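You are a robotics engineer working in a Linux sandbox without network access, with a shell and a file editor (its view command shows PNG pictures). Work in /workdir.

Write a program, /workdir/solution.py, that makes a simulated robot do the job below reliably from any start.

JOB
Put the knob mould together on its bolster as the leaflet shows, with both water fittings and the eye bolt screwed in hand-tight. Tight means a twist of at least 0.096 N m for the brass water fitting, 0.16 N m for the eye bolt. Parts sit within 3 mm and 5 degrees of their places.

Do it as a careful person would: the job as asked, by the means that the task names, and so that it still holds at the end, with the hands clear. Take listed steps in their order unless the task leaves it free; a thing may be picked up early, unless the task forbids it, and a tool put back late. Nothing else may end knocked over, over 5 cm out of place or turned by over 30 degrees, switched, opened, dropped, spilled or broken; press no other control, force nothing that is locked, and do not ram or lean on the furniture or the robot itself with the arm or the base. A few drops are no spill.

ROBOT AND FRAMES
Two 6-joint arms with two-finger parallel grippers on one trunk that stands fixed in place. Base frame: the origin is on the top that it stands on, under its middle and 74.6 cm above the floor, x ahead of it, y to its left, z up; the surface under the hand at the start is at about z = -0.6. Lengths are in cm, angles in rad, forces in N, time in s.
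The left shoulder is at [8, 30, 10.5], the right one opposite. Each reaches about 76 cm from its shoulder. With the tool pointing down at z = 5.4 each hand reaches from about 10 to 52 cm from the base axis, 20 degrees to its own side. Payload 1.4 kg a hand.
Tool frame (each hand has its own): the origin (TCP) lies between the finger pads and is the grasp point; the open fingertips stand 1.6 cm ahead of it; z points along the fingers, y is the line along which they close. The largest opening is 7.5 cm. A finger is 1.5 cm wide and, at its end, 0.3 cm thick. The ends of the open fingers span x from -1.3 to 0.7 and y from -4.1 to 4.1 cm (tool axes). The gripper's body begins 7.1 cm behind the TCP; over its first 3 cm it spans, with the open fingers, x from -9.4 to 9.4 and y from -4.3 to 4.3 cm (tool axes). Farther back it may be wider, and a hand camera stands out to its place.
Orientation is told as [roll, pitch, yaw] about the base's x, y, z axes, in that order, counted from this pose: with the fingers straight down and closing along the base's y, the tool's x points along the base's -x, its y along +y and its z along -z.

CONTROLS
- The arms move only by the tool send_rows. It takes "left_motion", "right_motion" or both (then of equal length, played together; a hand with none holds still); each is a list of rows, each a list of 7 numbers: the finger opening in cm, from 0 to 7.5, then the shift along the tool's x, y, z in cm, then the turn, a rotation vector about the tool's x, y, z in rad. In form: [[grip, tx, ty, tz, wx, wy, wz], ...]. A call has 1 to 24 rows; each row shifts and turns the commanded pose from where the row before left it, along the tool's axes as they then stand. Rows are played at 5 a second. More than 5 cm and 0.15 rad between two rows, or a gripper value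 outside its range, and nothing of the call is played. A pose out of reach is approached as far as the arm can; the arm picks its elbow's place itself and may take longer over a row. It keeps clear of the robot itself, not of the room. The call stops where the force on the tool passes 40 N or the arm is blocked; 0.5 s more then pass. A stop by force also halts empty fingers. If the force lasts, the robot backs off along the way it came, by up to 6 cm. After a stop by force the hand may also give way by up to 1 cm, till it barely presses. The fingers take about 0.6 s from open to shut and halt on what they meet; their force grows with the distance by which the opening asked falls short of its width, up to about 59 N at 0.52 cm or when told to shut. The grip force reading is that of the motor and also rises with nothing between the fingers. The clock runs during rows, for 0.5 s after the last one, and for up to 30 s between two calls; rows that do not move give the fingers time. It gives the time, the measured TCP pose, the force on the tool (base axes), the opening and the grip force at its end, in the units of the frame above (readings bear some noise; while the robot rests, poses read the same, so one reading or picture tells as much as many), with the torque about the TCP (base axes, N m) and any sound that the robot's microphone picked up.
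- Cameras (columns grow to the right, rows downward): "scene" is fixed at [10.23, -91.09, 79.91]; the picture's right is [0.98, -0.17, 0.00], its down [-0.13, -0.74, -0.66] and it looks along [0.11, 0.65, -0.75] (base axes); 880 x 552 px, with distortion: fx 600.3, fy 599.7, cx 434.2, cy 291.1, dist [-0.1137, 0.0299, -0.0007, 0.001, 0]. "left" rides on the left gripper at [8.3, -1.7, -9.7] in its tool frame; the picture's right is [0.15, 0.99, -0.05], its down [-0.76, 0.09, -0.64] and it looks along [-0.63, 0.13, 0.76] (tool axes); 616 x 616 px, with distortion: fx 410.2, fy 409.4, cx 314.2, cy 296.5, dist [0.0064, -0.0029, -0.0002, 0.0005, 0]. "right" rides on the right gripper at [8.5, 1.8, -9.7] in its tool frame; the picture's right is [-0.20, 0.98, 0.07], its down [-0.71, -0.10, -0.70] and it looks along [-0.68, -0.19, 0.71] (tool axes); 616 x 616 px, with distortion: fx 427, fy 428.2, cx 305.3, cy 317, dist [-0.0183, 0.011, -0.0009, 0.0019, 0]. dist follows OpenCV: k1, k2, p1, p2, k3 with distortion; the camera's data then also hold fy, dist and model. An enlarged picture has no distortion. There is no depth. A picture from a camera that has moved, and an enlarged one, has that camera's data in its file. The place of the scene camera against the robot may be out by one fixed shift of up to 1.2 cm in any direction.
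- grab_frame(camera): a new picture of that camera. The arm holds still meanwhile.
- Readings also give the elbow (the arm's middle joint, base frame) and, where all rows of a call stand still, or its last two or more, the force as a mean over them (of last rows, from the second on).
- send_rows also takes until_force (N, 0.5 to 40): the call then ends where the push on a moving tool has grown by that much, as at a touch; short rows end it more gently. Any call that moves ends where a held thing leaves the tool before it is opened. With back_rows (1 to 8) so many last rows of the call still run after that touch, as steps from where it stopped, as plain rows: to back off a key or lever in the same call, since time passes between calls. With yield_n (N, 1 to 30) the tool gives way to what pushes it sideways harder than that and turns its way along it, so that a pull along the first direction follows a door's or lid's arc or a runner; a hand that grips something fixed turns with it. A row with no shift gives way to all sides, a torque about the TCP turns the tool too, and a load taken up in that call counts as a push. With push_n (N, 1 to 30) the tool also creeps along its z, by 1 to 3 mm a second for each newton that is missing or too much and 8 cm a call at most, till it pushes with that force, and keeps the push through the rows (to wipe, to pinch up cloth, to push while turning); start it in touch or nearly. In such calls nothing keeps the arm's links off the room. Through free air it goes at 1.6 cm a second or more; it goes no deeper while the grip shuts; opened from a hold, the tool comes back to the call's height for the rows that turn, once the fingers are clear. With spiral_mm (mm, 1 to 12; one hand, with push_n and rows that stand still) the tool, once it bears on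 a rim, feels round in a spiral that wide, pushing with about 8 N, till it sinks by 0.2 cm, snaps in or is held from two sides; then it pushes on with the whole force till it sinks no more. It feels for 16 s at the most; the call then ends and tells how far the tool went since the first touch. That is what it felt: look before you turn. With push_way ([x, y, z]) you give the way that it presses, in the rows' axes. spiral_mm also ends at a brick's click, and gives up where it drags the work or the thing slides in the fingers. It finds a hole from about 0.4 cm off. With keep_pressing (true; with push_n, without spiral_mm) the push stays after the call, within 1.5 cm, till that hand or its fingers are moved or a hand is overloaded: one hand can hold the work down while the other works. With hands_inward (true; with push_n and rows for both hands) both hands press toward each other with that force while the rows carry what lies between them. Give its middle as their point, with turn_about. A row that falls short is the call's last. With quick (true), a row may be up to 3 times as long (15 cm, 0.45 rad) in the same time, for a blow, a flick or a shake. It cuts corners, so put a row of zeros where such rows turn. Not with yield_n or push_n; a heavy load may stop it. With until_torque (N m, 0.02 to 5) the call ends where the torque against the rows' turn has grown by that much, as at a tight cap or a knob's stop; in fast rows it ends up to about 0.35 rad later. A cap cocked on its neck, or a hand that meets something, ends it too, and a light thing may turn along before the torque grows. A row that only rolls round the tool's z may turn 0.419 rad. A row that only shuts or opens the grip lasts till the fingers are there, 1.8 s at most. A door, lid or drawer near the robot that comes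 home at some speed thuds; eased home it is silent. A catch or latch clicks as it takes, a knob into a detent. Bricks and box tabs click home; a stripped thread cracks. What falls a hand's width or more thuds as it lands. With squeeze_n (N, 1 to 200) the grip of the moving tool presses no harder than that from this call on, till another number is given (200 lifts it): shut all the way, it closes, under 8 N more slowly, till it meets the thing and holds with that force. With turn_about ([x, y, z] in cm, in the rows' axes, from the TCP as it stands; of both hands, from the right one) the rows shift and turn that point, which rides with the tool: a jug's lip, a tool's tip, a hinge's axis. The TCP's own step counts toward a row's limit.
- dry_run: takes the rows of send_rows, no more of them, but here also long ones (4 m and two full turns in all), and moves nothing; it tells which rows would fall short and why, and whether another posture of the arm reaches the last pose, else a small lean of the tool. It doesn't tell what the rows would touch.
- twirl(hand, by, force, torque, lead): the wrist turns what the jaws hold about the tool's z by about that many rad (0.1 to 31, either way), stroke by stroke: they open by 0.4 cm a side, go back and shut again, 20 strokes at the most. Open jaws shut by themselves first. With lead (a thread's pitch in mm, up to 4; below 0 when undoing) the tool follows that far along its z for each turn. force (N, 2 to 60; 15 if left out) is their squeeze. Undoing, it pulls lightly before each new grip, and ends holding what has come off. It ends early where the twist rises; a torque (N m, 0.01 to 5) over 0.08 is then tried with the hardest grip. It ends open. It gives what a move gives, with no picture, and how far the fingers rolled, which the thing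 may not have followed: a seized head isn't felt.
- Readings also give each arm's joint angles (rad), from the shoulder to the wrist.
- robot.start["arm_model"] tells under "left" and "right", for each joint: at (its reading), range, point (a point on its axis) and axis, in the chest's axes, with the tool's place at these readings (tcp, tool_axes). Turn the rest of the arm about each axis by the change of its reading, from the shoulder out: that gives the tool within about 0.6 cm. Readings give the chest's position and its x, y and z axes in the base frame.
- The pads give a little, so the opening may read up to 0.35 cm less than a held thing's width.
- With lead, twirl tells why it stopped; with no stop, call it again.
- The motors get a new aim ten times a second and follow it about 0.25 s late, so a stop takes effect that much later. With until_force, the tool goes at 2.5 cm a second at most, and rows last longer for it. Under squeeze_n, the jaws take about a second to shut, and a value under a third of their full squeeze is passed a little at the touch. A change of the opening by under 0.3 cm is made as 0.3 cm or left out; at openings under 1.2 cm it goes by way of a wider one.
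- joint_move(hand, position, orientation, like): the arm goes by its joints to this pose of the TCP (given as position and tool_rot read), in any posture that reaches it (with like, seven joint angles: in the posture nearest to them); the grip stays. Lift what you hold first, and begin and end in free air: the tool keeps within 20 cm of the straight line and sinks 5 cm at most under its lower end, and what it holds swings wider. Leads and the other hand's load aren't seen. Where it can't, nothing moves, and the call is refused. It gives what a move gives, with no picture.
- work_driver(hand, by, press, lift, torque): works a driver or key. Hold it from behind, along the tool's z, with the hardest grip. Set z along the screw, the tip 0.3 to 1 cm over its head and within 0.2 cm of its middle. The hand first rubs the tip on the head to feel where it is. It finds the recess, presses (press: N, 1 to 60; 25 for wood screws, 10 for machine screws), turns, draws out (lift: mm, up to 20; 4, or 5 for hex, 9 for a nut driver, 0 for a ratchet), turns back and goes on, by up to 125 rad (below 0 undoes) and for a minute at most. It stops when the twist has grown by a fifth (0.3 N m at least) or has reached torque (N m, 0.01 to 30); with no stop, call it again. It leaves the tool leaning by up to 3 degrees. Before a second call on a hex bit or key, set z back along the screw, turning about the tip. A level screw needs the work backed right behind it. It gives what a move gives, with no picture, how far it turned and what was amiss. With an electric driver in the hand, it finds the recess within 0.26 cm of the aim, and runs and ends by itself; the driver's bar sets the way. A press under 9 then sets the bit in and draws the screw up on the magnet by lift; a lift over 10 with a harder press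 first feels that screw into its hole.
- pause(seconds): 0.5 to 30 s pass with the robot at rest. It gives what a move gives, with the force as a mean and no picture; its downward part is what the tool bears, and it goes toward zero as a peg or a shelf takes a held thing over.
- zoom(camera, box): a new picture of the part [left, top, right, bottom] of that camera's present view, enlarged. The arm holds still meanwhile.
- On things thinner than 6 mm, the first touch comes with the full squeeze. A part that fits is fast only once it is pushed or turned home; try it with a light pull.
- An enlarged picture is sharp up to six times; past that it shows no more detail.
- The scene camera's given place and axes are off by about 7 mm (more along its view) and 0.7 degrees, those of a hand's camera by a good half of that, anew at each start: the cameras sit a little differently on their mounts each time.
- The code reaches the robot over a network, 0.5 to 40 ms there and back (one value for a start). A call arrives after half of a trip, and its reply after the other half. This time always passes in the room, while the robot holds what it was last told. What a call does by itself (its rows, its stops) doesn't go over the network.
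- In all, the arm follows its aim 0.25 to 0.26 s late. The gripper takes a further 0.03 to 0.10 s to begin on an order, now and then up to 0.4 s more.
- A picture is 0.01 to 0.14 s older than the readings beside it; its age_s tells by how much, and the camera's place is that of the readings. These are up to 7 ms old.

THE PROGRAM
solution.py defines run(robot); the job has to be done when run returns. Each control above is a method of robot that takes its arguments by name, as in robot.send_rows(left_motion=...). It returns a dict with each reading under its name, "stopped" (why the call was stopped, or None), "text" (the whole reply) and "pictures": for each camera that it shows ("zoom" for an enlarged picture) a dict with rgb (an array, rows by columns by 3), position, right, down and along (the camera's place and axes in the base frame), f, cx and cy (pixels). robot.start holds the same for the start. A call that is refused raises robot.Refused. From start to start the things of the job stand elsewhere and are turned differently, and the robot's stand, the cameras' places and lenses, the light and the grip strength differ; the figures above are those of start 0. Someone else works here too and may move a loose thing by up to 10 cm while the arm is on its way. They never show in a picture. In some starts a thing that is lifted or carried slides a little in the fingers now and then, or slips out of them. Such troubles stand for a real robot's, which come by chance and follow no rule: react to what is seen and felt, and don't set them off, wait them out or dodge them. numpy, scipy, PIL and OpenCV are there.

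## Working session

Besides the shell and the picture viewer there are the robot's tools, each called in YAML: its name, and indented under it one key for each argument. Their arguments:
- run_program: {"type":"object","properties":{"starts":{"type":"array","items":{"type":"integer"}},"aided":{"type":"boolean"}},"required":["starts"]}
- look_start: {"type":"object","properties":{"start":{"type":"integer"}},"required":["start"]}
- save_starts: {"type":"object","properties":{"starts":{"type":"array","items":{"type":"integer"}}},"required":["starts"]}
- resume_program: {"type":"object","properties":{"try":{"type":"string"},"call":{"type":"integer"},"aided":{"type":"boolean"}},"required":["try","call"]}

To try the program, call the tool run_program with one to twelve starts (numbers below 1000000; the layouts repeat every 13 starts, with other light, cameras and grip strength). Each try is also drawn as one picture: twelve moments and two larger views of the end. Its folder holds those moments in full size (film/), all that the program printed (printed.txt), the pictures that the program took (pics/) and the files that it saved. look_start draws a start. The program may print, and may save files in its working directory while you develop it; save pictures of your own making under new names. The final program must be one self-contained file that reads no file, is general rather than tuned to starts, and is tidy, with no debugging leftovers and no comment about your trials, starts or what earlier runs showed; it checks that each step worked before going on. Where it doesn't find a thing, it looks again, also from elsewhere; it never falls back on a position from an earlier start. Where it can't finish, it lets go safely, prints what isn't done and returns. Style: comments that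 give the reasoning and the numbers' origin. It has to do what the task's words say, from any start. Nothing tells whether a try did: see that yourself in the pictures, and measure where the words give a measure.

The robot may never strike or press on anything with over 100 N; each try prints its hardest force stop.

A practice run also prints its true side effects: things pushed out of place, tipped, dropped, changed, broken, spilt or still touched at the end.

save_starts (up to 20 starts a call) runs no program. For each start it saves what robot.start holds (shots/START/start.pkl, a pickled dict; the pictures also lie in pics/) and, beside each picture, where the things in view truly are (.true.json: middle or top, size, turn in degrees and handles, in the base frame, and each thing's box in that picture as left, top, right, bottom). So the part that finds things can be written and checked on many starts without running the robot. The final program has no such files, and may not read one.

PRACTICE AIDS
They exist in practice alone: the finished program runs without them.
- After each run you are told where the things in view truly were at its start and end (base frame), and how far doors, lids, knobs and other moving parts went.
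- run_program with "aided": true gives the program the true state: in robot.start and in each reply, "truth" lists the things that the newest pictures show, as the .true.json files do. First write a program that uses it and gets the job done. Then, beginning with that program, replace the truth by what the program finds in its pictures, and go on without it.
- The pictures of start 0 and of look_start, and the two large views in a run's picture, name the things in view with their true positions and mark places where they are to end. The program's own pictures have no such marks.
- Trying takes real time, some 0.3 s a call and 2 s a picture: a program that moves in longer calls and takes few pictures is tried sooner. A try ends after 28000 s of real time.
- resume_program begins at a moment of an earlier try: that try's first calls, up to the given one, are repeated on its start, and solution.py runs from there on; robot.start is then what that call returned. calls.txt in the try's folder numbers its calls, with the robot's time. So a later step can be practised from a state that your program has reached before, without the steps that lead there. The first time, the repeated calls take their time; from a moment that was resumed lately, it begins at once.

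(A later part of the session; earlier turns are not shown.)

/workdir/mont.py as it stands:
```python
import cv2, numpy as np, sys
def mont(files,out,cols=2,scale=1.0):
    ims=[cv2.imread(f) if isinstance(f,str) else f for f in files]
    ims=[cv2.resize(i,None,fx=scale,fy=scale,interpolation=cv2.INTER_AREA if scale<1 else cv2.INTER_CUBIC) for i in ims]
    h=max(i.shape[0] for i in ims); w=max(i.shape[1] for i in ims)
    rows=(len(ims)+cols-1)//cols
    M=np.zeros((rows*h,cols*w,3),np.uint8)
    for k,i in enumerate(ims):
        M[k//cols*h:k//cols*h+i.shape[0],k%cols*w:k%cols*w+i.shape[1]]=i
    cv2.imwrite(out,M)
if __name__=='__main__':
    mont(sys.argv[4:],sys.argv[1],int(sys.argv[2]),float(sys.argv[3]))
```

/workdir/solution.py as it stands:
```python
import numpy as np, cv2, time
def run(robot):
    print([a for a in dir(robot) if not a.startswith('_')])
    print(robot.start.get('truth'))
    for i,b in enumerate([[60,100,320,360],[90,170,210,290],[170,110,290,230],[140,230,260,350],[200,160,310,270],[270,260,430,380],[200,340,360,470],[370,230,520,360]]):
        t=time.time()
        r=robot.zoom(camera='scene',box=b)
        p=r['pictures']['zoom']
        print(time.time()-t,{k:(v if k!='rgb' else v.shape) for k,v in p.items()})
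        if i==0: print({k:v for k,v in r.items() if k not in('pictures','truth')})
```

run_program:
  starts: [9]
  aided: true

```text
start 9: the program ran to its end; ended at 0 s after 8 calls; force stops 0; side effects: none; picture: runs/003_start9/film.png
truly, at the start (base frame, cm): thick guide pillar middle [30.0, -5.7, 3.2], turned -85.0 degrees; thin guide pillar middle [23.7, -6.3, 2.8], turned -85.0 degrees; round knob core middle [35.9, 1.8, 1.5], turned -98.0 degrees; oblong cap core middle [38.6, -5.7, 1.5], turned 35.0 degrees; cavity plate middle [17.0, -37.5, 1.0], turned -90.0 degrees; sprue bush middle [35.3, -36.8, 2.2], turned -85.0 degrees; locating ring middle [26.0, -51.8, 0.2], turned -73.0 degrees; brass water fitting middle [29.4, 0.6, 2.1], turned -85.0 degrees; brass water fitting middle [23.1, 0.0, 2.1], turned -85.0 degrees; eye bolt middle [35.8, -42.6, 4.3], turned -85.0 degrees; crate middle [39.9, 31.2, 3.3], turned -13.0 degrees; crate middle [69.5, 31.3, 5.1], turned -83.0 degrees; crate middle [49.3, -71.1, 3.3], turned -8.0 degrees; mould bolster middle [34.1, -22.9, 1.4], turned -80.0 degrees
truly, at the end (base frame, cm): thick guide pillar middle [30.0, -5.7, 3.2], turned -85.0 degrees; thin guide pillar middle [23.7, -6.3, 2.8], turned -85.0 degrees; round knob core middle [35.9, 1.8, 1.5], turned -98.0 degrees; oblong cap core middle [38.6, -5.7, 1.5], turned 35.0 degrees; cavity plate middle [17.0, -37.5, 1.0], turned -90.0 degrees; sprue bush middle [35.3, -36.8, 2.2], turned -85.0 degrees; locating ring middle [26.0, -51.8, 0.2], turned -73.0 degrees; brass water fitting middle [29.4, 0.6, 2.1], turned -85.0 degrees; brass water fitting middle [23.1, 0.0, 2.1], turned -85.0 degrees; eye bolt middle [35.8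, -42.6, 4.3], turned -85.0 degrees; crate middle [39.9, 31.2, 3.3], turned -13.0 degrees; crate middle [69.5, 31.3, 5.1], turned -83.0 degrees; crate middle [49.3, -71.1, 3.3], turned -8.0 degrees; mould bolster middle [34.1, -22.9, 1.4], turned -80.0 degrees
ot_top_z': [-0.5, 7.0]}, {'name': 'mould bolster', 'centre': [34.1, -22.9, 1.4], 'size': [19.0, 14.7, 3.7], 'yaw': -80.0, 'tilt': 0, 'foot_top_z': [-0.5, 3.2]}]
1.5029139518737793 {'position': array([-28.75,  37.63,  71.02]), 'right': array([-0.7913, -0.6115,  0.    ]), 'down': array([-0.3521,  0.4557, -0.8175]), 'along': array([ 0.4999, -0.6469, -0.5759]), 'f': 1407.3, 'cx': 954.9, 'cy': 363.1, 'age_s': 0.139, 'rgb': (548, 880, 3)}
{'stopped': None, 'text': '2.08 times; it has an f, cx and cy of its own', '2.08 times; it has an f, cx and cy of its own': ''}
0.9469864368438721 {'position': array([-28.75,  37.63,  71.02]), 'right': array([-0.7913, -0.6115,  0.    ]), 'down': array([-0.3521,  0.4557, -0.8175]), 'along': array([ 0.4999, -0.6469, -0.5759]), 'f': 3057.3, 'cx': 1737.5, 'cy': 466.5, 'age_s': 0.136, 'rgb': (548, 880, 3)}
0.825026273727417 {'position': array([-28.75,  37.63,  71.02]), 'right': array([-0.7913, -0.6115,  0.    ]), 'down': array([-0.3521,  0.4557, -0.8175]), 'along': array([ 0.4999, -0.6469, -0.5759]), 'f': 3059.4, 'cx': 1371.0, 'cy': 739.2, 'age_s': 0.132, 'rgb': (548, 880, 3)}
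0.7485260963439941 {'position': array([-28.75,  37.63,  71.02]), 'right': array([-0.7913, -0.6115,  0.    ]), 'down': array([-0.3521,  0.4557, -0.8175]), 'along': array([ 0.4999, -0.6469, -0.5759]), 'f': 3067.9, 'cx': 1510.7, 'cy': 192.5, 'age_s': 0.129, 'rgb': (548, 880, 3)}
0.7248711585998535 {'position': array([-28.75,  37.63,  71.02]), 'right': array([-0.7913, -0.6115,  0.    ]), 'down': array([-0.3521,  0.4557, -0.8175]), 'along': array([ 0.4999, -0.6469, -0.5759]), 'f': 3356.1, 'cx': 1334.8, 'cy': 559.1, 'age_s': 0.126, 'rgb': (548, 880, 3)}
0.7661962509155273 {'position': array([-28.75,  37.63,  71.02]), 'right': array([-0.7913, -0.6115,  0.    ]), 'down': array([-0.3521,  0.4557, -0.8175]), 'along': array([ 0.4999, -0.6469, -0.5759]), 'f': 3082.9, 'cx': 827.3, 'cy': 55.6, 'age_s': 0.112, 'rgb': (548, 880, 3)}
0.841266393661499 {'position': array([-28.75,  37.63,  71.02]), 'right': array([-0.7913, -0.6115,  0.    ]), 'down': array([-0.3521,  0.4557, -0.8175]), 'along': array([ 0.4999, -0.6469, -0.5759]), 'f': 2816.3, 'cx': 1088.3, 'cy': -282.1, 'age_s': 0.142, 'rgb': (548, 880, 3)}
0.8554182052612305 {'position': array([-28.75,  37.63,  71.02]), 'right': array([-0.7913, -0.6115,  0.    ]), 'down': array([-0.3521,  0.4557, -0.8175]), 'along': array([ 0.4999, -0.6469, -0.5759]), 'f': 2856.3, 'cx': 396.8, 'cy': 177.7, 'age_s': 0.139, 'rgb': (548, 880, 3)}
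```

```bash
cd /workdir; ls -R runs/003_start9 | head -60; head -c 700 runs/003_start9/printed.txt; python mont.py v/a.png 2 1 $(ls runs/003_start9/pics/*zoom*.png | sed -n 2,5p); python mont.py v/b.png 2 1 $(ls runs/003_start9/pics/*zoom*.png | sed -n '1p;6,8p')
```

```text
runs/003_start9:
calls.txt
film
film.png
pics
printed.txt
solution.py

runs/003_start9/film:
00_0s.png
01_0s.png
02_0s.png
03_0s.png
04_0s.png
05_0s.png
06_0s.png
07_0s.png
08_0s.png
09_0s.png
10_0s.png
11_0s.png

runs/003_start9/pics:
000_left.json
000_left.png
000_right.json
000_right.png
000_scene.json
000_scene.png
001_zoom.json
001_zoom.png
002_zoom.json
002_zoom.png
003_zoom.json
003_zoom.png
004_zoom.json
004_zoom.png
005_zoom.json
005_zoom.png
006_zoom.json
006_zoom.png
007_zoom.json
007_zoom.png
008_zoom.json
008_zoom.png
['Refused', 'start']
[{'name': 'thick guide pillar', 'centre': [30.0, -5.7, 3.2], 'size': [1.7, 1.7, 6.7], 'yaw': -85.0, 'tilt': 0, 'foot_top_z': [-0.2, 6.6]}, {'name': 'thin guide pillar', 'centre': [23.7, -6.3, 2.8], 'size': [1.4, 1.4, 6.0], 'yaw': -85.0, 'tilt': 0, 'foot_top_z': [-0.2, 5.8]}, {'name': 'round knob core', 'centre': [35.9, 1.8, 1.5], 'size': [3.2, 3.2, 4.0], 'yaw': -98.0, 'tilt': 0, 'foot_top_z': [-0.5, 3.5]}, {'name': 'oblong cap core', 'centre': [38.6, -5.7, 1.5], 'size': [3.2, 3.2, 4.0], 'yaw': 35.0, 'tilt': 0, 'foot_top_z': [-0.5, 3.5]}, {'name': 'cavity plate', 'centre': [17.0, -37.5, 1.0], 'size': [15.8, 5.8, 2.9], 'yaw': -90.0, 'tilt': 0, 'foot_top_z': [-0.5, 2.5]}, {
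```

View /workdir/v/a.png

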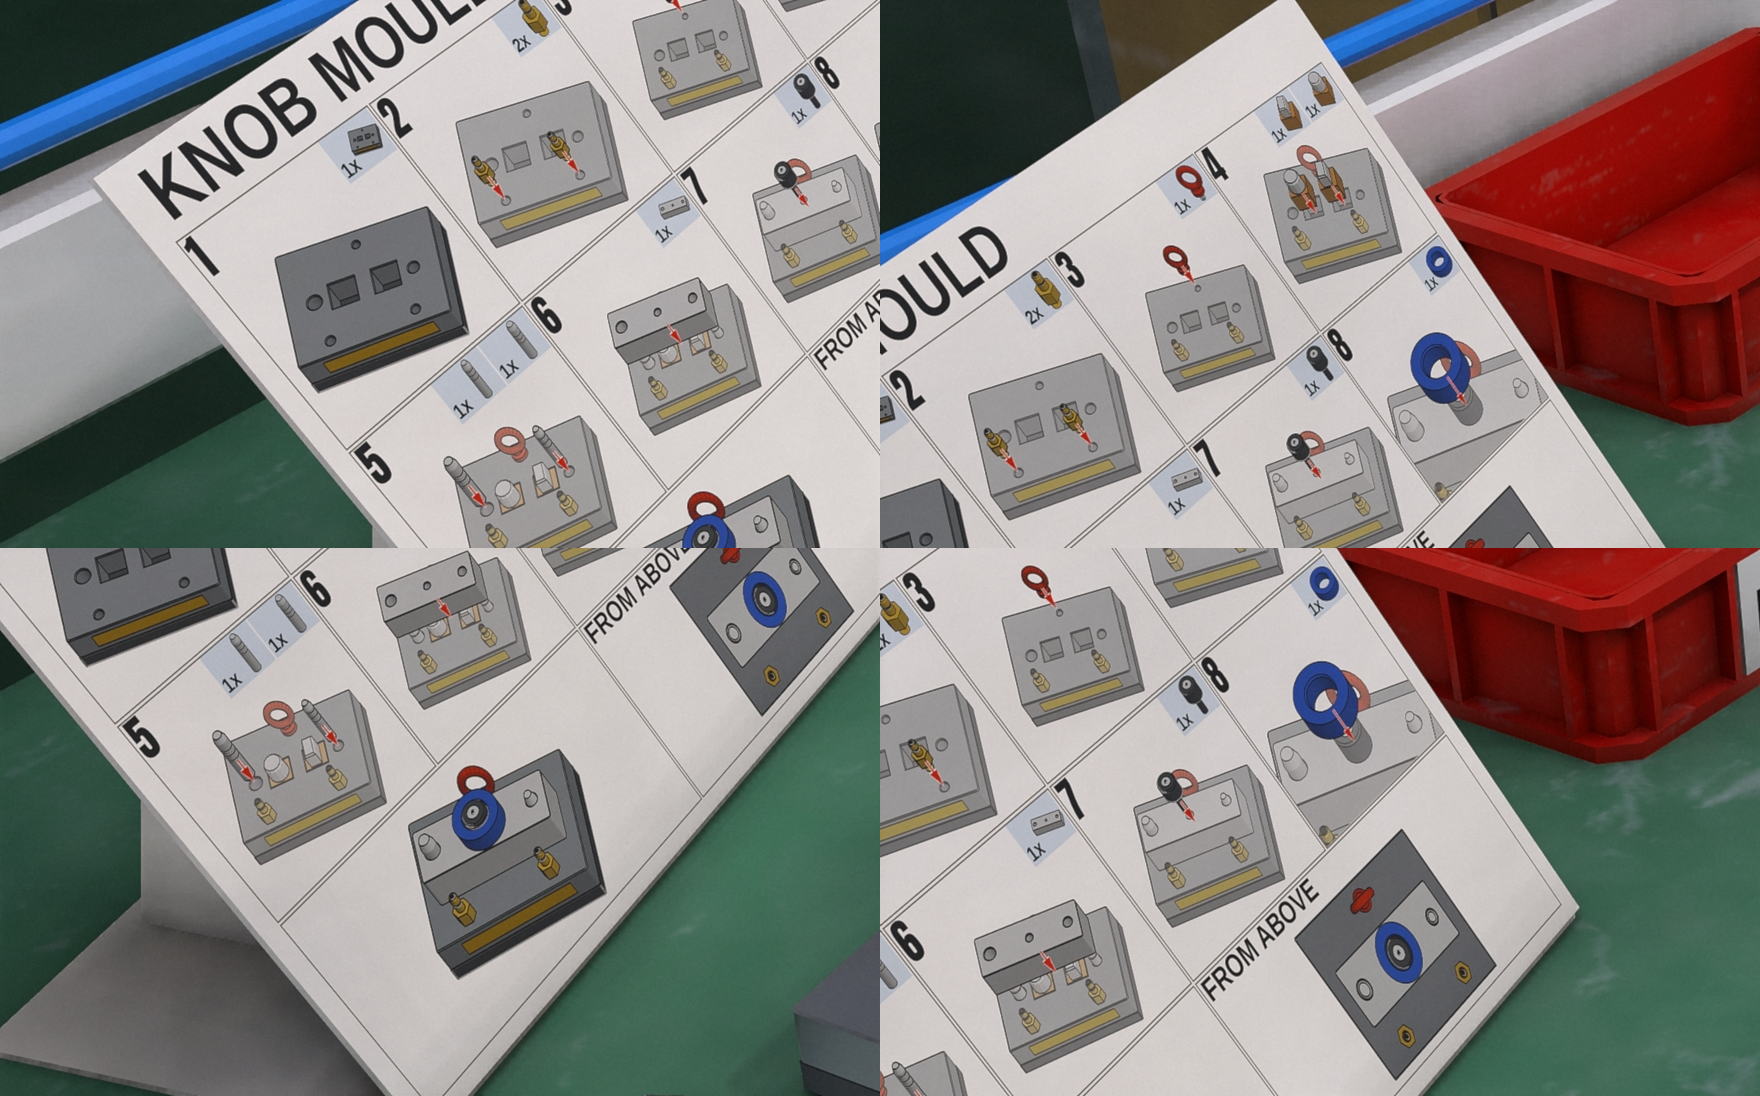

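View /workdir/v/b.png

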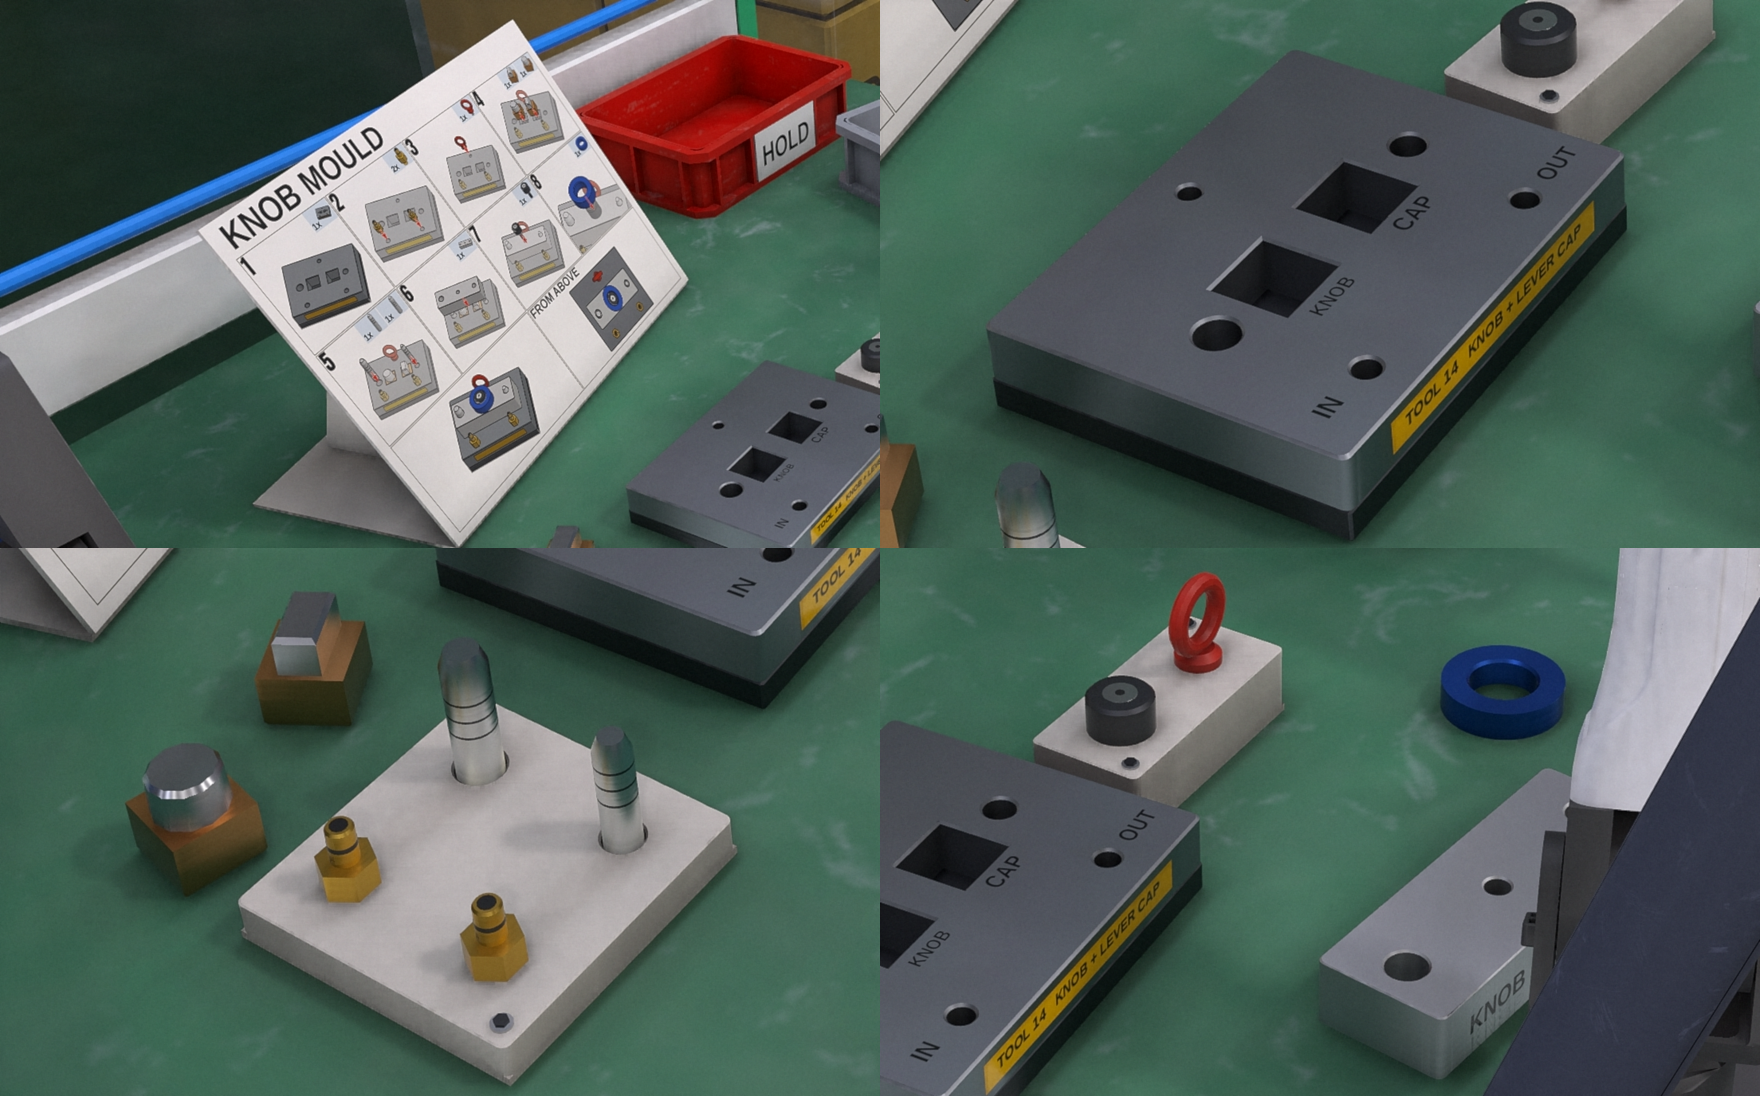

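View /workdir/runs/003_start9/film.png

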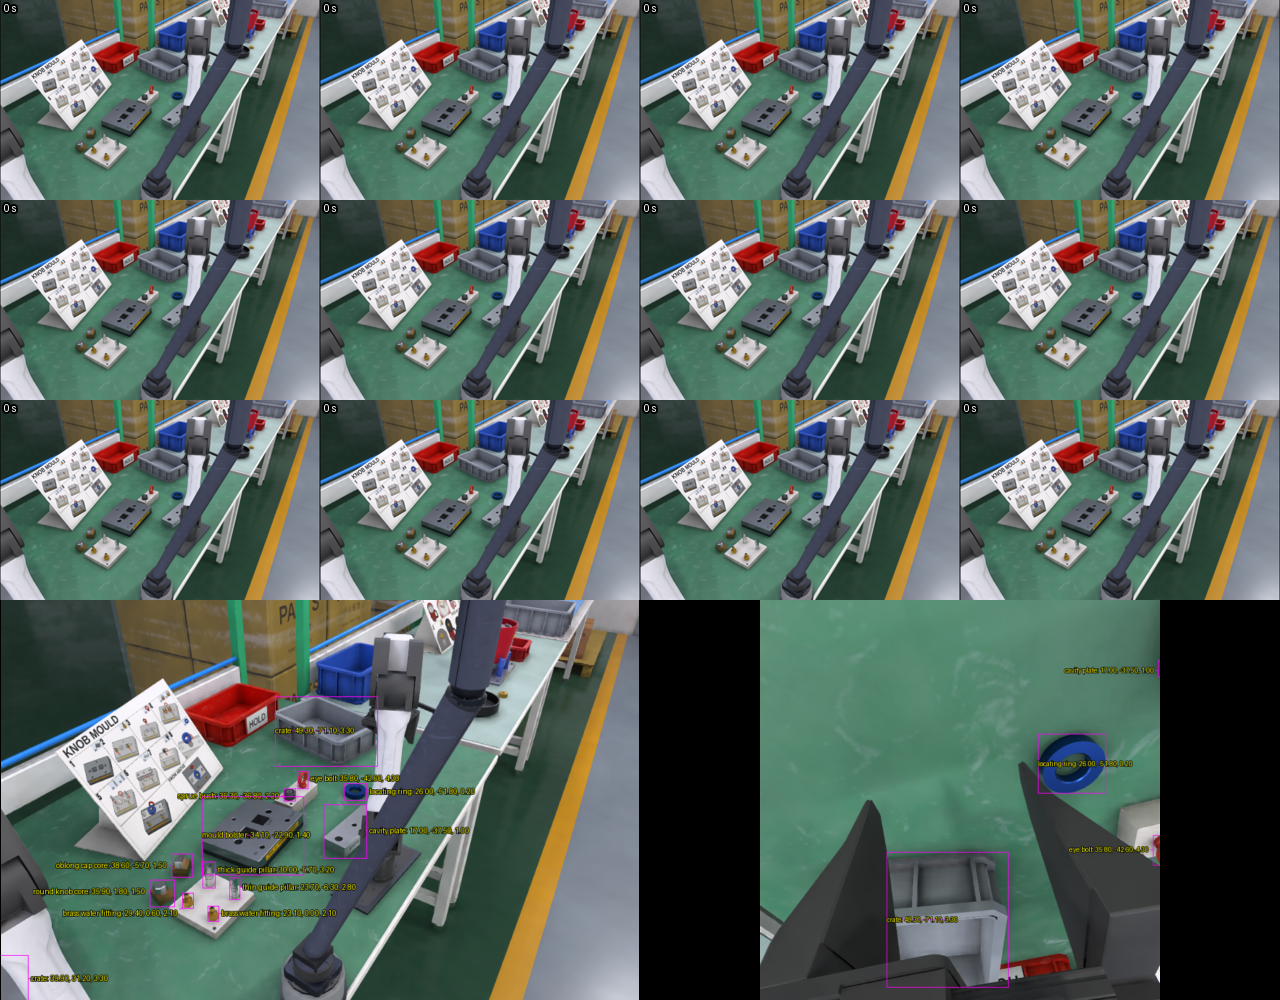

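```bash
cd /workdir; mkdir -p dev; cat > dev/base0.py <<'E'
import numpy as np, cv2, time, pickle, os
from scipy.spatial.transform import Rotation as Rot
R0=np.diag([-1.,1,-1])
def rpy(r): return Rot.from_euler('xyz',r).as_matrix()@R0
class A:
    def __init__(s,robot):
        s.r=robot; s.last=robot.start; s.p=np.array(s.last['right_position']); s.R=rpy(s.last['right_tool_rot']); s.g=7.5; s.log=[]
        s.rec('start',robot.start)
    def rec(s,tag,r):
        d={k:v for k,v in r.items() if k!='pictures'}
        d['pictures']={c:{k:(v if k!='rgb' else cv2.imencode('.png',v)[1]) for k,v in p.items()} for c,p in r.get('pictures',{}).items()}
        d['tag']=tag; d['cmd']=(s.p.copy(),s.R.copy()); s.log.append(d)
    def save(s): pickle.dump(s.log,open('log.pkl','wb'))
    def go(s,p,R=None,v=3.,w=0.14,hold=0,g=None,**k):
        if R is None: R=s.R
        if g is not None: s.g=g
        p=np.array(p,float); rv=Rot.from_matrix(s.R.T@R).as_rotvec()
        n=max(1,int(np.ceil(max(np.linalg.norm(p-s.p)/v,np.linalg.norm(rv)/w))))
        rows=[];Rc=s.R
        for i in range(n):
            rows.append([s.g,*map(float,Rc.T@(p-s.p)/n),*map(float,rv/n)]); Rc=Rc@Rot.from_rotvec(rv/n).as_matrix()
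        rows+=[[s.g,0,0,0,0,0,0]]*hold
        t=time.time()
        for i in range(0,len(rows),24):
            r=s.r.send_rows(right_motion=rows[i:i+24],**k)
        s.p=p;s.R=R;s.last=r; s.rec('go',r)
        e=np.array(r['right_position'])-p; er=Rot.from_matrix(rpy(r['right_tool_rot'])@R.T).as_rotvec()
        print('go',p.round(2),'err',e.round(2),np.degrees(er).round(1),'F',r['right_force'],r['right_torque'],r['stopped'],'t',r['clock'],'%.1f'%(time.time()-t),list(r['pictures']))
        return r
    def pic(s,c='right'):
        r=s.r.grab_frame(camera=c); s.rec('pic',r); return r
    def zoom(s,box,c='right'):
        r=s.r.zoom(camera=c,box=box); s.rec('zoom',r); return r
E
cat dev/base0.py > solution.py; cat >> solution.py <<'E'
def run(robot):
    a=A(robot); print(os.getcwd())
    r=a.go([30,-40,16],rpy([0,0,0]))
    print(r['text'])
    r=a.go([34,-23,14]); r=a.pic(); print(r['text'])
    r=a.zoom([0,0,616,616]); print(r['text'],r['pictures']['zoom']['rgb'].shape)
    r=a.zoom([200,100,500,400]); print(r['text'],r['pictures']['zoom']['rgb'].shape)
    for i in range(3): a.go(a.p,hold=2)
    a.pic()
    for ax in range(3):
        for sg in (1,-1):
            for i in range(6):
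                a.go(a.p+sg*0.2*np.eye(3)[ax])
                if i%2: a.pic()
    for p,r in [([34,-23,8],[0,0,0]),([30,-23,8],[0,0,0]),([30,-18,8],[0,0,0]),([30,-28,8],[0,0,0]),([38,-23,8],[0,0,0]),([34,-23,10],[0,0,.5]),([34,-23,10],[0,0,1.]),([34,-23,10],[0,0,1.6]),([34,-23,10],[0,0,.5]),([34,-23,10],[0,0,-.5]),([34,-23,10],[0,0,-1.]),([34,-23,10],[0,0,-1.5]),([34,-23,10],[0,0,0]),([34,-23,14],[0,.3,0]),([36,-23,20],[0,.5,0]),([34,-23,14],[0.3,0,0]),([34,-23,14],[-.3,0,0]),([34,-23,20],[0,0,0]),([26,-23,18],[0,0,0]),([22,-23,12],[0,0,0]),([28,-10,14],[0,0,0]),([28,-3,14],[0,0,-.5]),([28,-3,12],[0,0,0]),([36,-2,10],[0,0,0]),([30,-34,14],[0,0,0]),([35,-40,12],[0,0,0]),([30,-40,14],[0,0,.8]),([20,-38,14],[0,0,1.2]),([17,-37.5,8],[0,0,1.57]),([26,-52,8],[0,0,0])]:
        a.go(p,rpy(r),hold=1); a.pic()
    for g in (5,3,1.5,0):
        a.go(a.p,g=g,hold=4); a.pic()
    a.save()
E
```

```text
(no output)
```

run_program:
  starts: [9]
  aided: true

```text
start 9: the program ran to its end; ended at 87 s after 131 calls; force stops 2, the hardest at 74 N; side effects: none; picture: runs/004_start9/film.png
truly, at the start (base frame, cm): thick guide pillar middle [30.0, -5.7, 3.2], turned -85.0 degrees; thin guide pillar middle [23.7, -6.3, 2.8], turned -85.0 degrees; round knob core middle [35.9, 1.8, 1.5], turned -98.0 degrees; oblong cap core middle [38.6, -5.7, 1.5], turned 35.0 degrees; cavity plate middle [17.0, -37.5, 1.0], turned -90.0 degrees; sprue bush middle [35.3, -36.8, 2.2], turned -85.0 degrees; locating ring middle [26.0, -51.8, 0.2], turned -73.0 degrees; brass water fitting middle [29.4, 0.6, 2.1], turned -85.0 degrees; brass water fitting middle [23.1, 0.0, 2.1], turned -85.0 degrees; eye bolt middle [35.8, -42.6, 4.3], turned -85.0 degrees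; crate middle [39.9, 31.2, 3.3], turned -13.0 degrees; crate middle [69.5, 31.3, 5.1], turned -83.0 degrees; crate middle [49.3, -71.1, 3.3], turned -8.0 degrees; mould bolster middle [34.1, -22.9, 1.4], turned -80.0 degrees
truly, at the end (base frame, cm): thick guide pillar middle [30.0, -5.7, 3.2], turned -74.0 degrees; thin guide pillar middle [23.7, -6.3, 2.8], turned -83.0 degrees; round knob core middle [35.9, 1.8, 1.5], turned -98.0 degrees; oblong cap core middle [38.6, -5.7, 1.5], turned 35.0 degrees; cavity plate middle [17.0, -37.5, 1.0], turned -90.0 degrees; locating ring middle [26.0, -51.8, 0.2], turned -73.0 degrees; brass water fitting middle [29.4, 0.6, 2.1], turned -85.0 degrees; brass water fitting middle [23.1, 0.0, 2.1], turned -85.0 degrees; crate middle [39.9, 31.2, 3.3], turned -13.0 degrees; mould bolster middle [34.1, -22.9, 1.4], turned -81.0 degrees; crate middle [69.5, 31.3, 5.1], turned -83.0 degrees; leaflet middle [63.0, -17.9, 12.1], turned -69.0 degrees
 [ 34. -23.  14.] err [-0.32 -0.07 -7.78] [  0.5 -17.9   0.2] F [-0.6, -0.9, -0.9] [-0.04, 0.02, 0.0] None t 61.8 0.8 []
go [ 34. -23.  20.] err [-2.06 -0.09 -8.45] [ -0.1 -17.4   0.1] F [-0.8, 0.6, -1.0] [-0.02, 0.0, 0.03] None t 63.2 0.7 []
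go [ 26. -23.  18.] err [ -1.09  -0.07 -10.42] [  0.3 -17.3   0.3] F [0.6, 0.7, 0.4] [-0.01, 0.02, -0.04] None t 64.5 0.6 []
go [ 22. -23.  12.] err [  1.18   0.04 -10.59] [  0.5 -17.9   0.1] F [-3.1, -3.4, 12.4] [0.47, 0.07, 0.1] None t 65.9 0.6 []
go [ 28. -10.  14.] err [ -3.98  -6.43 -10.84] [ -9.  -10.7   2. ] F [0.5, 1.1, -0.1] [-0.04, 0.0, 0.05] stopped in row 6 (right hand): the force on the tool passed its limit at 74 N (the readings are from after the stop); the commanded pose is now the measured one t 67.6 1.0 []
go [28. -3. 14.] err [ -4.87  -9.24 -11.37] [-13.9  -9.7   3.4] F [-1.0, -6.6, 7.4] [0.28, -0.14, -0.02] None t 69.1 0.9 []
go [28. -3. 12.] err [-3.8  -9.28 -9.25] [-13.4 -12.4  -7.3] F [-0.5, -7.4, 21.2] [0.7, 0.31, -1.77] None t 70.7 1.1 []
go [36. -2. 10.] err [ -9.25 -10.38  -6.62] [-15.4   1.2   2.4] F [-10.4, -3.2, 21.7] [-0.19, -0.27, -0.34] None t 72.0 1.5 []
go [ 30. -34.  14.] err [-2.23 19.51 -9.15] [-0.1 -5.1  0.8] F [-1.3, -0.6, -0.3] [0.02, -0.02, 0.0] stopped in row 5 (right hand): the force on the tool passed its limit at 40 N (the readings are from after the stop); the commanded pose is now the measured one t 73.5 1.3 []
go [ 35. -40.  12.] err [-3.39 21.46 -7.05] [ 3.8 -2.6  0.4] F [-3.0, 5.2, 11.5] [-0.39, 0.15, -0.14] None t 74.9 0.9 []
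go [ 30. -40.  14.] err [ 0.64 20.89 -8.63] [  2.6 -11.    0.3] F [1.8, 1.7, 3.6] [0.16, -0.02, -0.1] None t 76.8 1.4 []
go [ 20. -38.  14.] err [ -1.08  19.17 -10.5 ] [-1.3 -7.1  1.9] F [0.4, 0.3, 0.3] [0.01, -0.06, 0.0] None t 78.4 0.9 []
go [ 17.  -37.5   8. ] err [ 1.35 18.67 -5.18] [ -0.1  -6.9 -17.2] F [1.4, 1.2, 0.4] [-0.02, 0.0, 0.03] None t 79.1 0.5 []
go [ 26. -52.   8.] err [-7.66 33.17 -5.19] [-5.2 -5.  72.6] F [0.2, 0.0, 0.5] [-0.01, -0.03, -0.02] None t 79.9 0.4 []
go [ 26. -52.   8.] err [-7.75 33.14 -5.21] [-5.2 -4.9 72.7] F [0.8, -0.3, 0.6] [0.0, 0.0, 0.01] None t 81.6 0.7 []
go [ 26. -52.   8.] err [-7.75 33.14 -5.23] [-5.  -4.9 72.6] F [0.6, 1.0, 0.0] [-0.01, -0.02, 0.0] None t 83.4 0.7 []
go [ 26. -52.   8.] err [-7.78 33.17 -5.23] [-5.1 -4.8 72.8] F [-0.4, -0.2, 0.6] [-0.02, 0.05, -0.03] None t 85.1 0.8 []
go [ 26. -52.   8.] err [-7.79 33.22 -5.23] [-5.  -4.9 72.7] F [-0.2, -0.2, -0.4] [0.01, 0.01, 0.03] None t 87.1 0.8 []
```

```bash
cd /workdir; ls runs/004_start9; cut -c1-210 runs/004_start9/printed.txt | head -90; head -5 runs/004_start9/calls.txt | cut -c1-300
```

```text
calls.txt
film
film.png
log.pkl
pics
printed.txt
solution.py
/workdir/runs/004_start9
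go [ 30. -40.  16.] err [-0.09 -0.17  0.12] [ 0.  -0.2  0.2] F [-2.1, -0.1, -1.4] [-0.05, -0.04, 0.02] None t 2.4 1.2 []
clock: 2.4
left_position: [39.65, 29.65, 11.66]
left_tool_rot: [-0.003, 0.017, -0.001]
left_force: [0.2, 0.5, 0.6]
left_torque: [-0.03, 0.03, 0.0]
left_opening: 7.5
left_gripper_force: 0.0
left_joint angles: [0.007, 0.44, 0.0, 1.321, 1.398, 1.566, 0.007]
left_elbow: [19.31, 29.9, 34.41]
right_position: [29.91, -40.17, 16.12]
right_tool_rot: [0.0, -0.004, 0.004]
right_force: [-2.1, -0.1, -1.4]
right_torque: [-0.05, -0.04, 0.02]
right_opening: 7.5
right_gripper_force: 0.1
right_joint angles: [-0.344, 0.113, 0.0, 1.562, 1.463, 1.569, -0.347]
right_elbow: [10.71, -31.69, 36.7]
right joints allow a turn about the tool's z of: [2.443, -1.745]
chest position: [-0.02, -0.0, 10.5]
chest axes: [[1.0, 0.0, 0.0], [0.0, 1.0, 0.0], [0.0, 0.0, 1.0]]
go [ 34. -23.  14.] err [-0.28  0.03 -0.02] [0.6 0.3 0.1] F [-0.9, 0.3, -0.2] [0.04, 0.03, 0.02] None t 4.1 0.8 []
taken
1.02 times; it has an f, cx and cy of its own (616, 616, 3)
2.07 times; it has an f, cx and cy of its own (616, 616, 3)
go [ 34. -23.  14.] err [-0.3   0.04 -0.01] [0.6 0.3 0.1] F [-0.8, -1.3, -0.5] [0.03, -0.01, 0.06] None t 5.3 0.5 []
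go [ 34. -23.  14.] err [-0.3   0.04 -0.01] [0.6 0.3 0.1] F [-0.2, -0.2, 0.2] [0.03, 0.0, -0.02] None t 6.5 0.9 []
go [ 34. -23.  14.] err [-0.3   0.04 -0.01] [0.6 0.3 0.1] F [-0.9, 0.6, -0.8] [0.01, -0.04, 0.01] None t 7.6 0.5 []
go [ 34.2 -23.   14. ] err [-0.24  0.09 -0.01] [0.6 0.2 0.1] F [-0.4, -0.5, -0.2] [0.03, 0.0, -0.02] None t 8.3 0.4 []
go [ 34.4 -23.   14. ] err [-0.12  0.19  0.02] [0.7 0.  0.1] F [-1.1, 0.4, -0.5] [0.02, 0.0, 0.04] None t 9.1 0.4 []
go [ 34.6 -23.   14. ] err [-0.08  0.17  0.03] [0.7 0.  0.1] F [-0.7, -1.1, 0.0] [0.01, 0.03, 0.0] None t 9.8 0.4 []
go [ 34.8 -23.   14. ] err [-0.1   0.21  0.02] [0.7 0.  0. ] F [-0.1, -0.7, -0.7] [-0.01, -0.01, 0.02] None t 10.5 0.3 []
go [ 35. -23.  14.] err [-0.11  0.25  0.07] [0.7 0.  0. ] F [-1.2, -0.8, 0.0] [-0.01, -0.01, -0.02] None t 11.3 0.4 []
go [ 35.2 -23.   14. ] err [-0.16  0.29  0.11] [0.6 0.1 0.1] F [-2.2, -0.5, -1.4] [0.03, 0.0, -0.03] None t 12.0 0.3 []
go [ 35. -23.  14.] err [0.07 0.19 0.08] [ 0.7 -0.  -0.1] F [0.8, 0.8, 0.0] [0.01, 0.02, 0.01] None t 12.8 0.4 []
go [ 34.8 -23.   14. ] err [ 0.07  0.19 -0.04] [ 0.6  0.4 -0. ] F [-0.8, -0.6, -0.4] [0.04, 0.03, -0.02] None t 13.5 0.4 []
go [ 34.6 -23.   14. ] err [0.07 0.21 0.01] [0.6 0.4 0.1] F [0.8, 0.3, 0.6] [0.03, 0.01, -0.01] None t 14.3 0.4 []
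go [ 34.4 -23.   14. ] err [-0.01  0.18 -0.06] [0.6 0.5 0.1] F [-0.6, 0.4, 0.4] [0.05, 0.0, 0.02] None t 15.0 0.4 []
go [ 34.2 -23.   14. ] err [ 0.01  0.18 -0.05] [0.6 0.5 0.1] F [2.7, 0.7, 0.8] [-0.01, 0.02, 0.04] None t 15.7 0.4 []
go [ 34. -23.  14.] err [ 0.01  0.12 -0.04] [0.6 0.5 0.1] F [2.2, 0.1, 1.3] [0.02, 0.03, 0.01] None t 16.4 0.8 []
go [ 34.  -22.8  14. ] err [-0.05  0.12 -0.06] [0.5 0.6 0.1] F [2.1, -0.6, 0.2] [0.03, -0.03, 0.01] None t 17.2 0.4 []
go [ 34.  -22.6  14. ] err [-0.09  0.08 -0.07] [0.6 0.6 0.1] F [2.3, -0.4, 1.5] [0.01, 0.05, 0.01] None t 17.9 0.4 []
go [ 34.  -22.4  14. ] err [-0.14  0.04 -0.04] [0.5 0.6 0.1] F [-1.5, -0.5, -0.9] [0.02, 0.01, 0.05] None t 18.7 0.4 []
go [ 34.  -22.2  14. ] err [-0.16  0.08 -0.05] [0.5 0.6 0.2] F [0.0, -0.1, -0.4] [0.02, -0.02, 0.03] None t 19.4 0.4 []
go [ 34. -22.  14.] err [-0.18  0.07  0.  ] [0.6 0.5 0.2] F [-0.1, -0.1, 0.9] [0.0, 0.02, 0.0] None t 20.2 0.4 []
go [ 34.  -21.8  14. ] err [-0.2   0.07  0.01] [0.6 0.5 0.2] F [-0.5, -0.4, 0.4] [-0.02, 0.07, 0.05] None t 20.9 0.5 []
go [ 34. -22.  14.] err [-0.17  0.18  0.01] [0.6 0.4 0.1] F [-0.8, -0.4, 0.0] [0.0, -0.02, -0.01] None t 21.6 0.3 []
go [ 34.  -22.2  14. ] err [-0.14  0.25  0.02] [0.6 0.4 0.1] F [0.6, -0.1, -0.1] [0.02, 0.01, -0.02] None t 22.4 0.4 []
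go [ 34.  -22.4  14. ] err [-0.1   0.32  0.  ] [0.5 0.4 0.1] F [0.2, 0.4, -1.0] [0.03, 0.0, -0.04] None t 23.1 0.4 []
go [ 34.  -22.6  14. ] err [-0.06  0.28  0.01] [0.5 0.4 0.1] F [0.3, 0.1, -0.2] [0.02, 0.0, -0.03] None t 23.8 0.6 []
go [ 34.  -22.8  14. ] err [-0.11  0.27 -0.06] [ 0.5  0.6 -0. ] F [1.1, 0.3, 0.7] [0.02, -0.02, 0.02] None t 24.6 0.3 []
go [ 34. -23.  14.] err [-0.1   0.27 -0.03] [ 0.5  0.6 -0. ] F [-1.4, 0.5, 0.8] [0.02, -0.03, -0.04] None t 25.3 0.3 []
go [ 34.  -23.   14.2] err [-0.16  0.25 -0.18] [0.5 0.6 0.1] F [-0.4, -0.2, -0.3] [0.06, -0.01, 0.0] None t 26.1 0.4 []
go [ 34.  -23.   14.4] err [-0.06  0.29 -0.14] [0.5 0.4 0.1] F [0.5, 0.2, 0.5] [0.01, -0.05, 0.01] None t 26.8 0.7 []
go [ 34.  -23.   14.6] err [-0.08  0.21 -0.19] [ 0.5  0.4 -0. ] F [0.1, 0.8, 0.7] [0.01, 0.0, 0.02] None t 27.5 0.4 []
go [ 34.  -23.   14.8] err [-0.09  0.25 -0.17] [0.5 0.4 0.1] F [0.3, -0.3, -0.6] [0.04, -0.02, 0.03] None t 28.2 0.4 []
go [ 34. -23.  15.] err [-0.07  0.29 -0.14] [0.5 0.3 0.1] F [0.1, -0.7, -1.5] [0.01, -0.02, 0.01] None t 29.0 0.3 []
go [ 34.  -23.   15.2] err [-0.04  0.27 -0.16] [0.6 0.2 0.1] F [-1.1, 0.5, -0.1] [0.03, -0.06, 0.0] None t 29.7 0.3 []
go [ 34. -23.  15.] err [-0.01  0.25  0.03] [ 0.6  0.1 -0. ] F [1.2, -0.1, 0.7] [0.0, -0.02, 0.01] None t 30.5 0.4 []
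go [ 34.  -23.   14.8] err [-0.12  0.24  0.03] [ 0.5  0.4 -0. ] F [-0.3, -0.1, -0.6] [0.01, 0.01, -0.02] None t 31.2 0.4 []
go [ 34.  -23.   14.6] err [-0.12  0.22  0.01] [0.5 0.5 0.1] F [0.7, -0.1, -0.2] [0.03, -0.01, -0.03] None t 31.9 0.4 []
go [ 34.  -23.   14.4] err [-0.1   0.24  0.03] [0.5 0.4 0.1] F [1.4, 0.2, 0.2] [0.03, 0.01, -0.01] None t 32.7 0.4 []
go [ 34.  -23.   14.2] err [-0.12  0.24  0.  ] [0.5 0.6 0.1] F [1.2, 0.4, 1.0] [0.05, 0.0, 0.0] None t 33.4 0.4 []
go [ 34. -23.  14.] err [-0.1   0.23 -0.02] [0.5 0.5 0.1] F [1.2, 0.5, 1.4] [0.01, 0.03, 0.0] None t 34.1 0.4 []
go [ 34. -23.   8.] err [-0.02  0.22  0.44] [ 0.7 -0.2  0.1] F [1.0, 0.6, 1.1] [0.02, 0.02, 0.02] None t 35.3 0.7 []
go [ 30. -23.   8.] err [-0.02  0.03  0.08] [0.5 0.5 0.2] F [0.7, 0.2, -0.5] [0.03, -0.01, -0.01] None t 36.5 0.6 []
go [ 30. -18.   8.] err [-0.28 -0.06  0.03] [0.6 0.4 0.1] F [-0.5, -0.7, -0.3] [0.0, 0.02, 0.01] None t 37.6 0.6 []
go [ 30. -28.   8.] err [ 0.03  0.16 -0.04] [0.2 0.4 0.1] F [0.8, 0.3, 1.0] [0.03, 0.0, -0.01] None t 39.2 0.8 []
go [ 38. -23.   8.] err [-0.02  0.05  0.  ] [ 0.5 -0.3  0.1] F [-1.4, -1.0, -0.2] [0.01, 0.0, 0.01] None t 40.7 0.7 []
go [ 34. -23.  10.] err [ 0.15  0.04 -0.09] [ 0.1 -0.2 -0.2] F [0.9, 0.0, -0.6] [-0.03, -0.03, -0.04] None t 42.3 0.8 []
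go [ 34. -23.  10.] err [ 0.01 -0.12 -0.07] [-0.   0.5 -0.4] F [0.4, 0.1, 0.0] [-0.01, 0.04, -0.01] None t 43.8 0.8 []
go [ 34. -23.  10.] err [-0.05 -0.11 -0.05] [-0.   0.3 -0.5] F [0.4, 0.3, 0.1] [-0.06, 0.0, -0.05] None t 45.6 0.9 []
go [ 34. -23.  10.] err [-0.07  0.11  0.06] [ 0.1 -0.2  0.6] F [0.1, 0.5, -0.1] [0.01, -0.01, -0.01] None t 47.9 1.2 []
go [ 34. -23.  10.] err [-0.06  0.02 -0.07] [-0.1  0.2  0.5] F [0.8, 1.1, -0.4] [0.01, 0.01, 0.0] None t 50.3 1.2 []
go [ 34. -23.  10.] err [-0.02  0.07 -0.04] [-0.1  0.4  0.4] F [0.2, 0.5, -1.1] [0.01, 0.03, 0.0] None t 51.9 0.7 []
go [ 34. -23.  10.] err [0.03 0.03 0.05] [-0.   0.2  0.2] F [0.7, 0.5, -0.3] [0.03, 0.0, 0.0] None t 53.4 0.7 []
go [ 34. -23.  10.] err [-0.05 -0.07  0.05] [ 0.1 -0.3 -0.3] F [-0.6, 0.1, -0.7] [0.01, 0.01, -0.01] None t 56.4 1.5 []
go [ 34. -23.  14.] err [-0.22  0.03 -1.53] [-0.1 -6.6  0.1] F [-0.3, -0.4, -0.3] [-0.02, -0.02, 0.0] None t 57.5 0.5 []
go [ 36. -23.  20.] err [-2.22  0.03 -7.53] [ -0.1 -18.    0.2] F [-1.1, 0.0, -0.8] [-0.01, -0.01, 0.03] None t 58.3 0.4 []
go [ 34. -23.  14.] err [-0.13  0.02 -7.92] [ -0.3 -17.2  -0.3] F [0.6, 0.8, 1.0] [0.0, 0.02, -0.02] None t 60.0 0.9 []
go [ 34. -23.  14.] err [-0.32 -0.07 -7.78] [  0.5 -17.9   0.2] F [-0.6, -0.9, -0.9] [-0.04, 0.02, 0.0] None t 61.8 0.8 []
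go [ 34. -23.  20.] err [-2.06 -0.09 -8.45] [ -0.1 -17.4   0.1] F [-0.8, 0.6, -1.0] [-0.02, 0.0, 0.03] None t 63.2 0.7 []
go [ 26. -23.  18.] err [ -1.09  -0.07 -10.42] [  0.3 -17.3   0.3] F [0.6, 0.7, 0.4] [-0.01, 0.02, -0.04] None t 64.5 0.6 []
go [ 22. -23.  12.] err [  1.18   0.04 -10.59] [  0.5 -17.9   0.1] F [-3.1, -3.4, 12.4] [0.47, 0.07, 0.1] None t 65.9 0.6 []
go [ 28. -10.  14.] err [ -3.98  -6.43 -10.84] [ -9.  -10.7   2. ] F [0.5, 1.1, -0.1] [-0.04, 0.0, 0.05] stopped in row 6 (right hand): the force on the tool passed its limit at 74 N (the readings are from afte
go [28. -3. 14.] err [ -4.87  -9.24 -11.37] [-13.9  -9.7   3.4] F [-1.0, -6.6, 7.4] [0.28, -0.14, -0.02] None t 69.1 0.9 []
go [28. -3. 12.] err [-3.8  -9.28 -9.25] [-13.4 -12.4  -7.3] F [-0.5, -7.4, 21.2] [0.7, 0.31, -1.77] None t 70.7 1.1 []
go [36. -2. 10.] err [ -9.25 -10.38  -6.62] [-15.4   1.2   2.4] F [-10.4, -3.2, 21.7] [-0.19, -0.27, -0.34] None t 72.0 1.5 []
go [ 30. -34.  14.] err [-2.23 19.51 -9.15] [-0.1 -5.1  0.8] F [-1.3, -0.6, -0.3] [0.02, -0.02, 0.0] stopped in row 5 (right hand): the force on the tool passed its limit at 40 N (the readings are from after th
1 2.4 s send_rows
2 4.1 s send_rows
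3 4.1 s grab_frame
4 4.2 s zoom
5 4.2 s zoom
```

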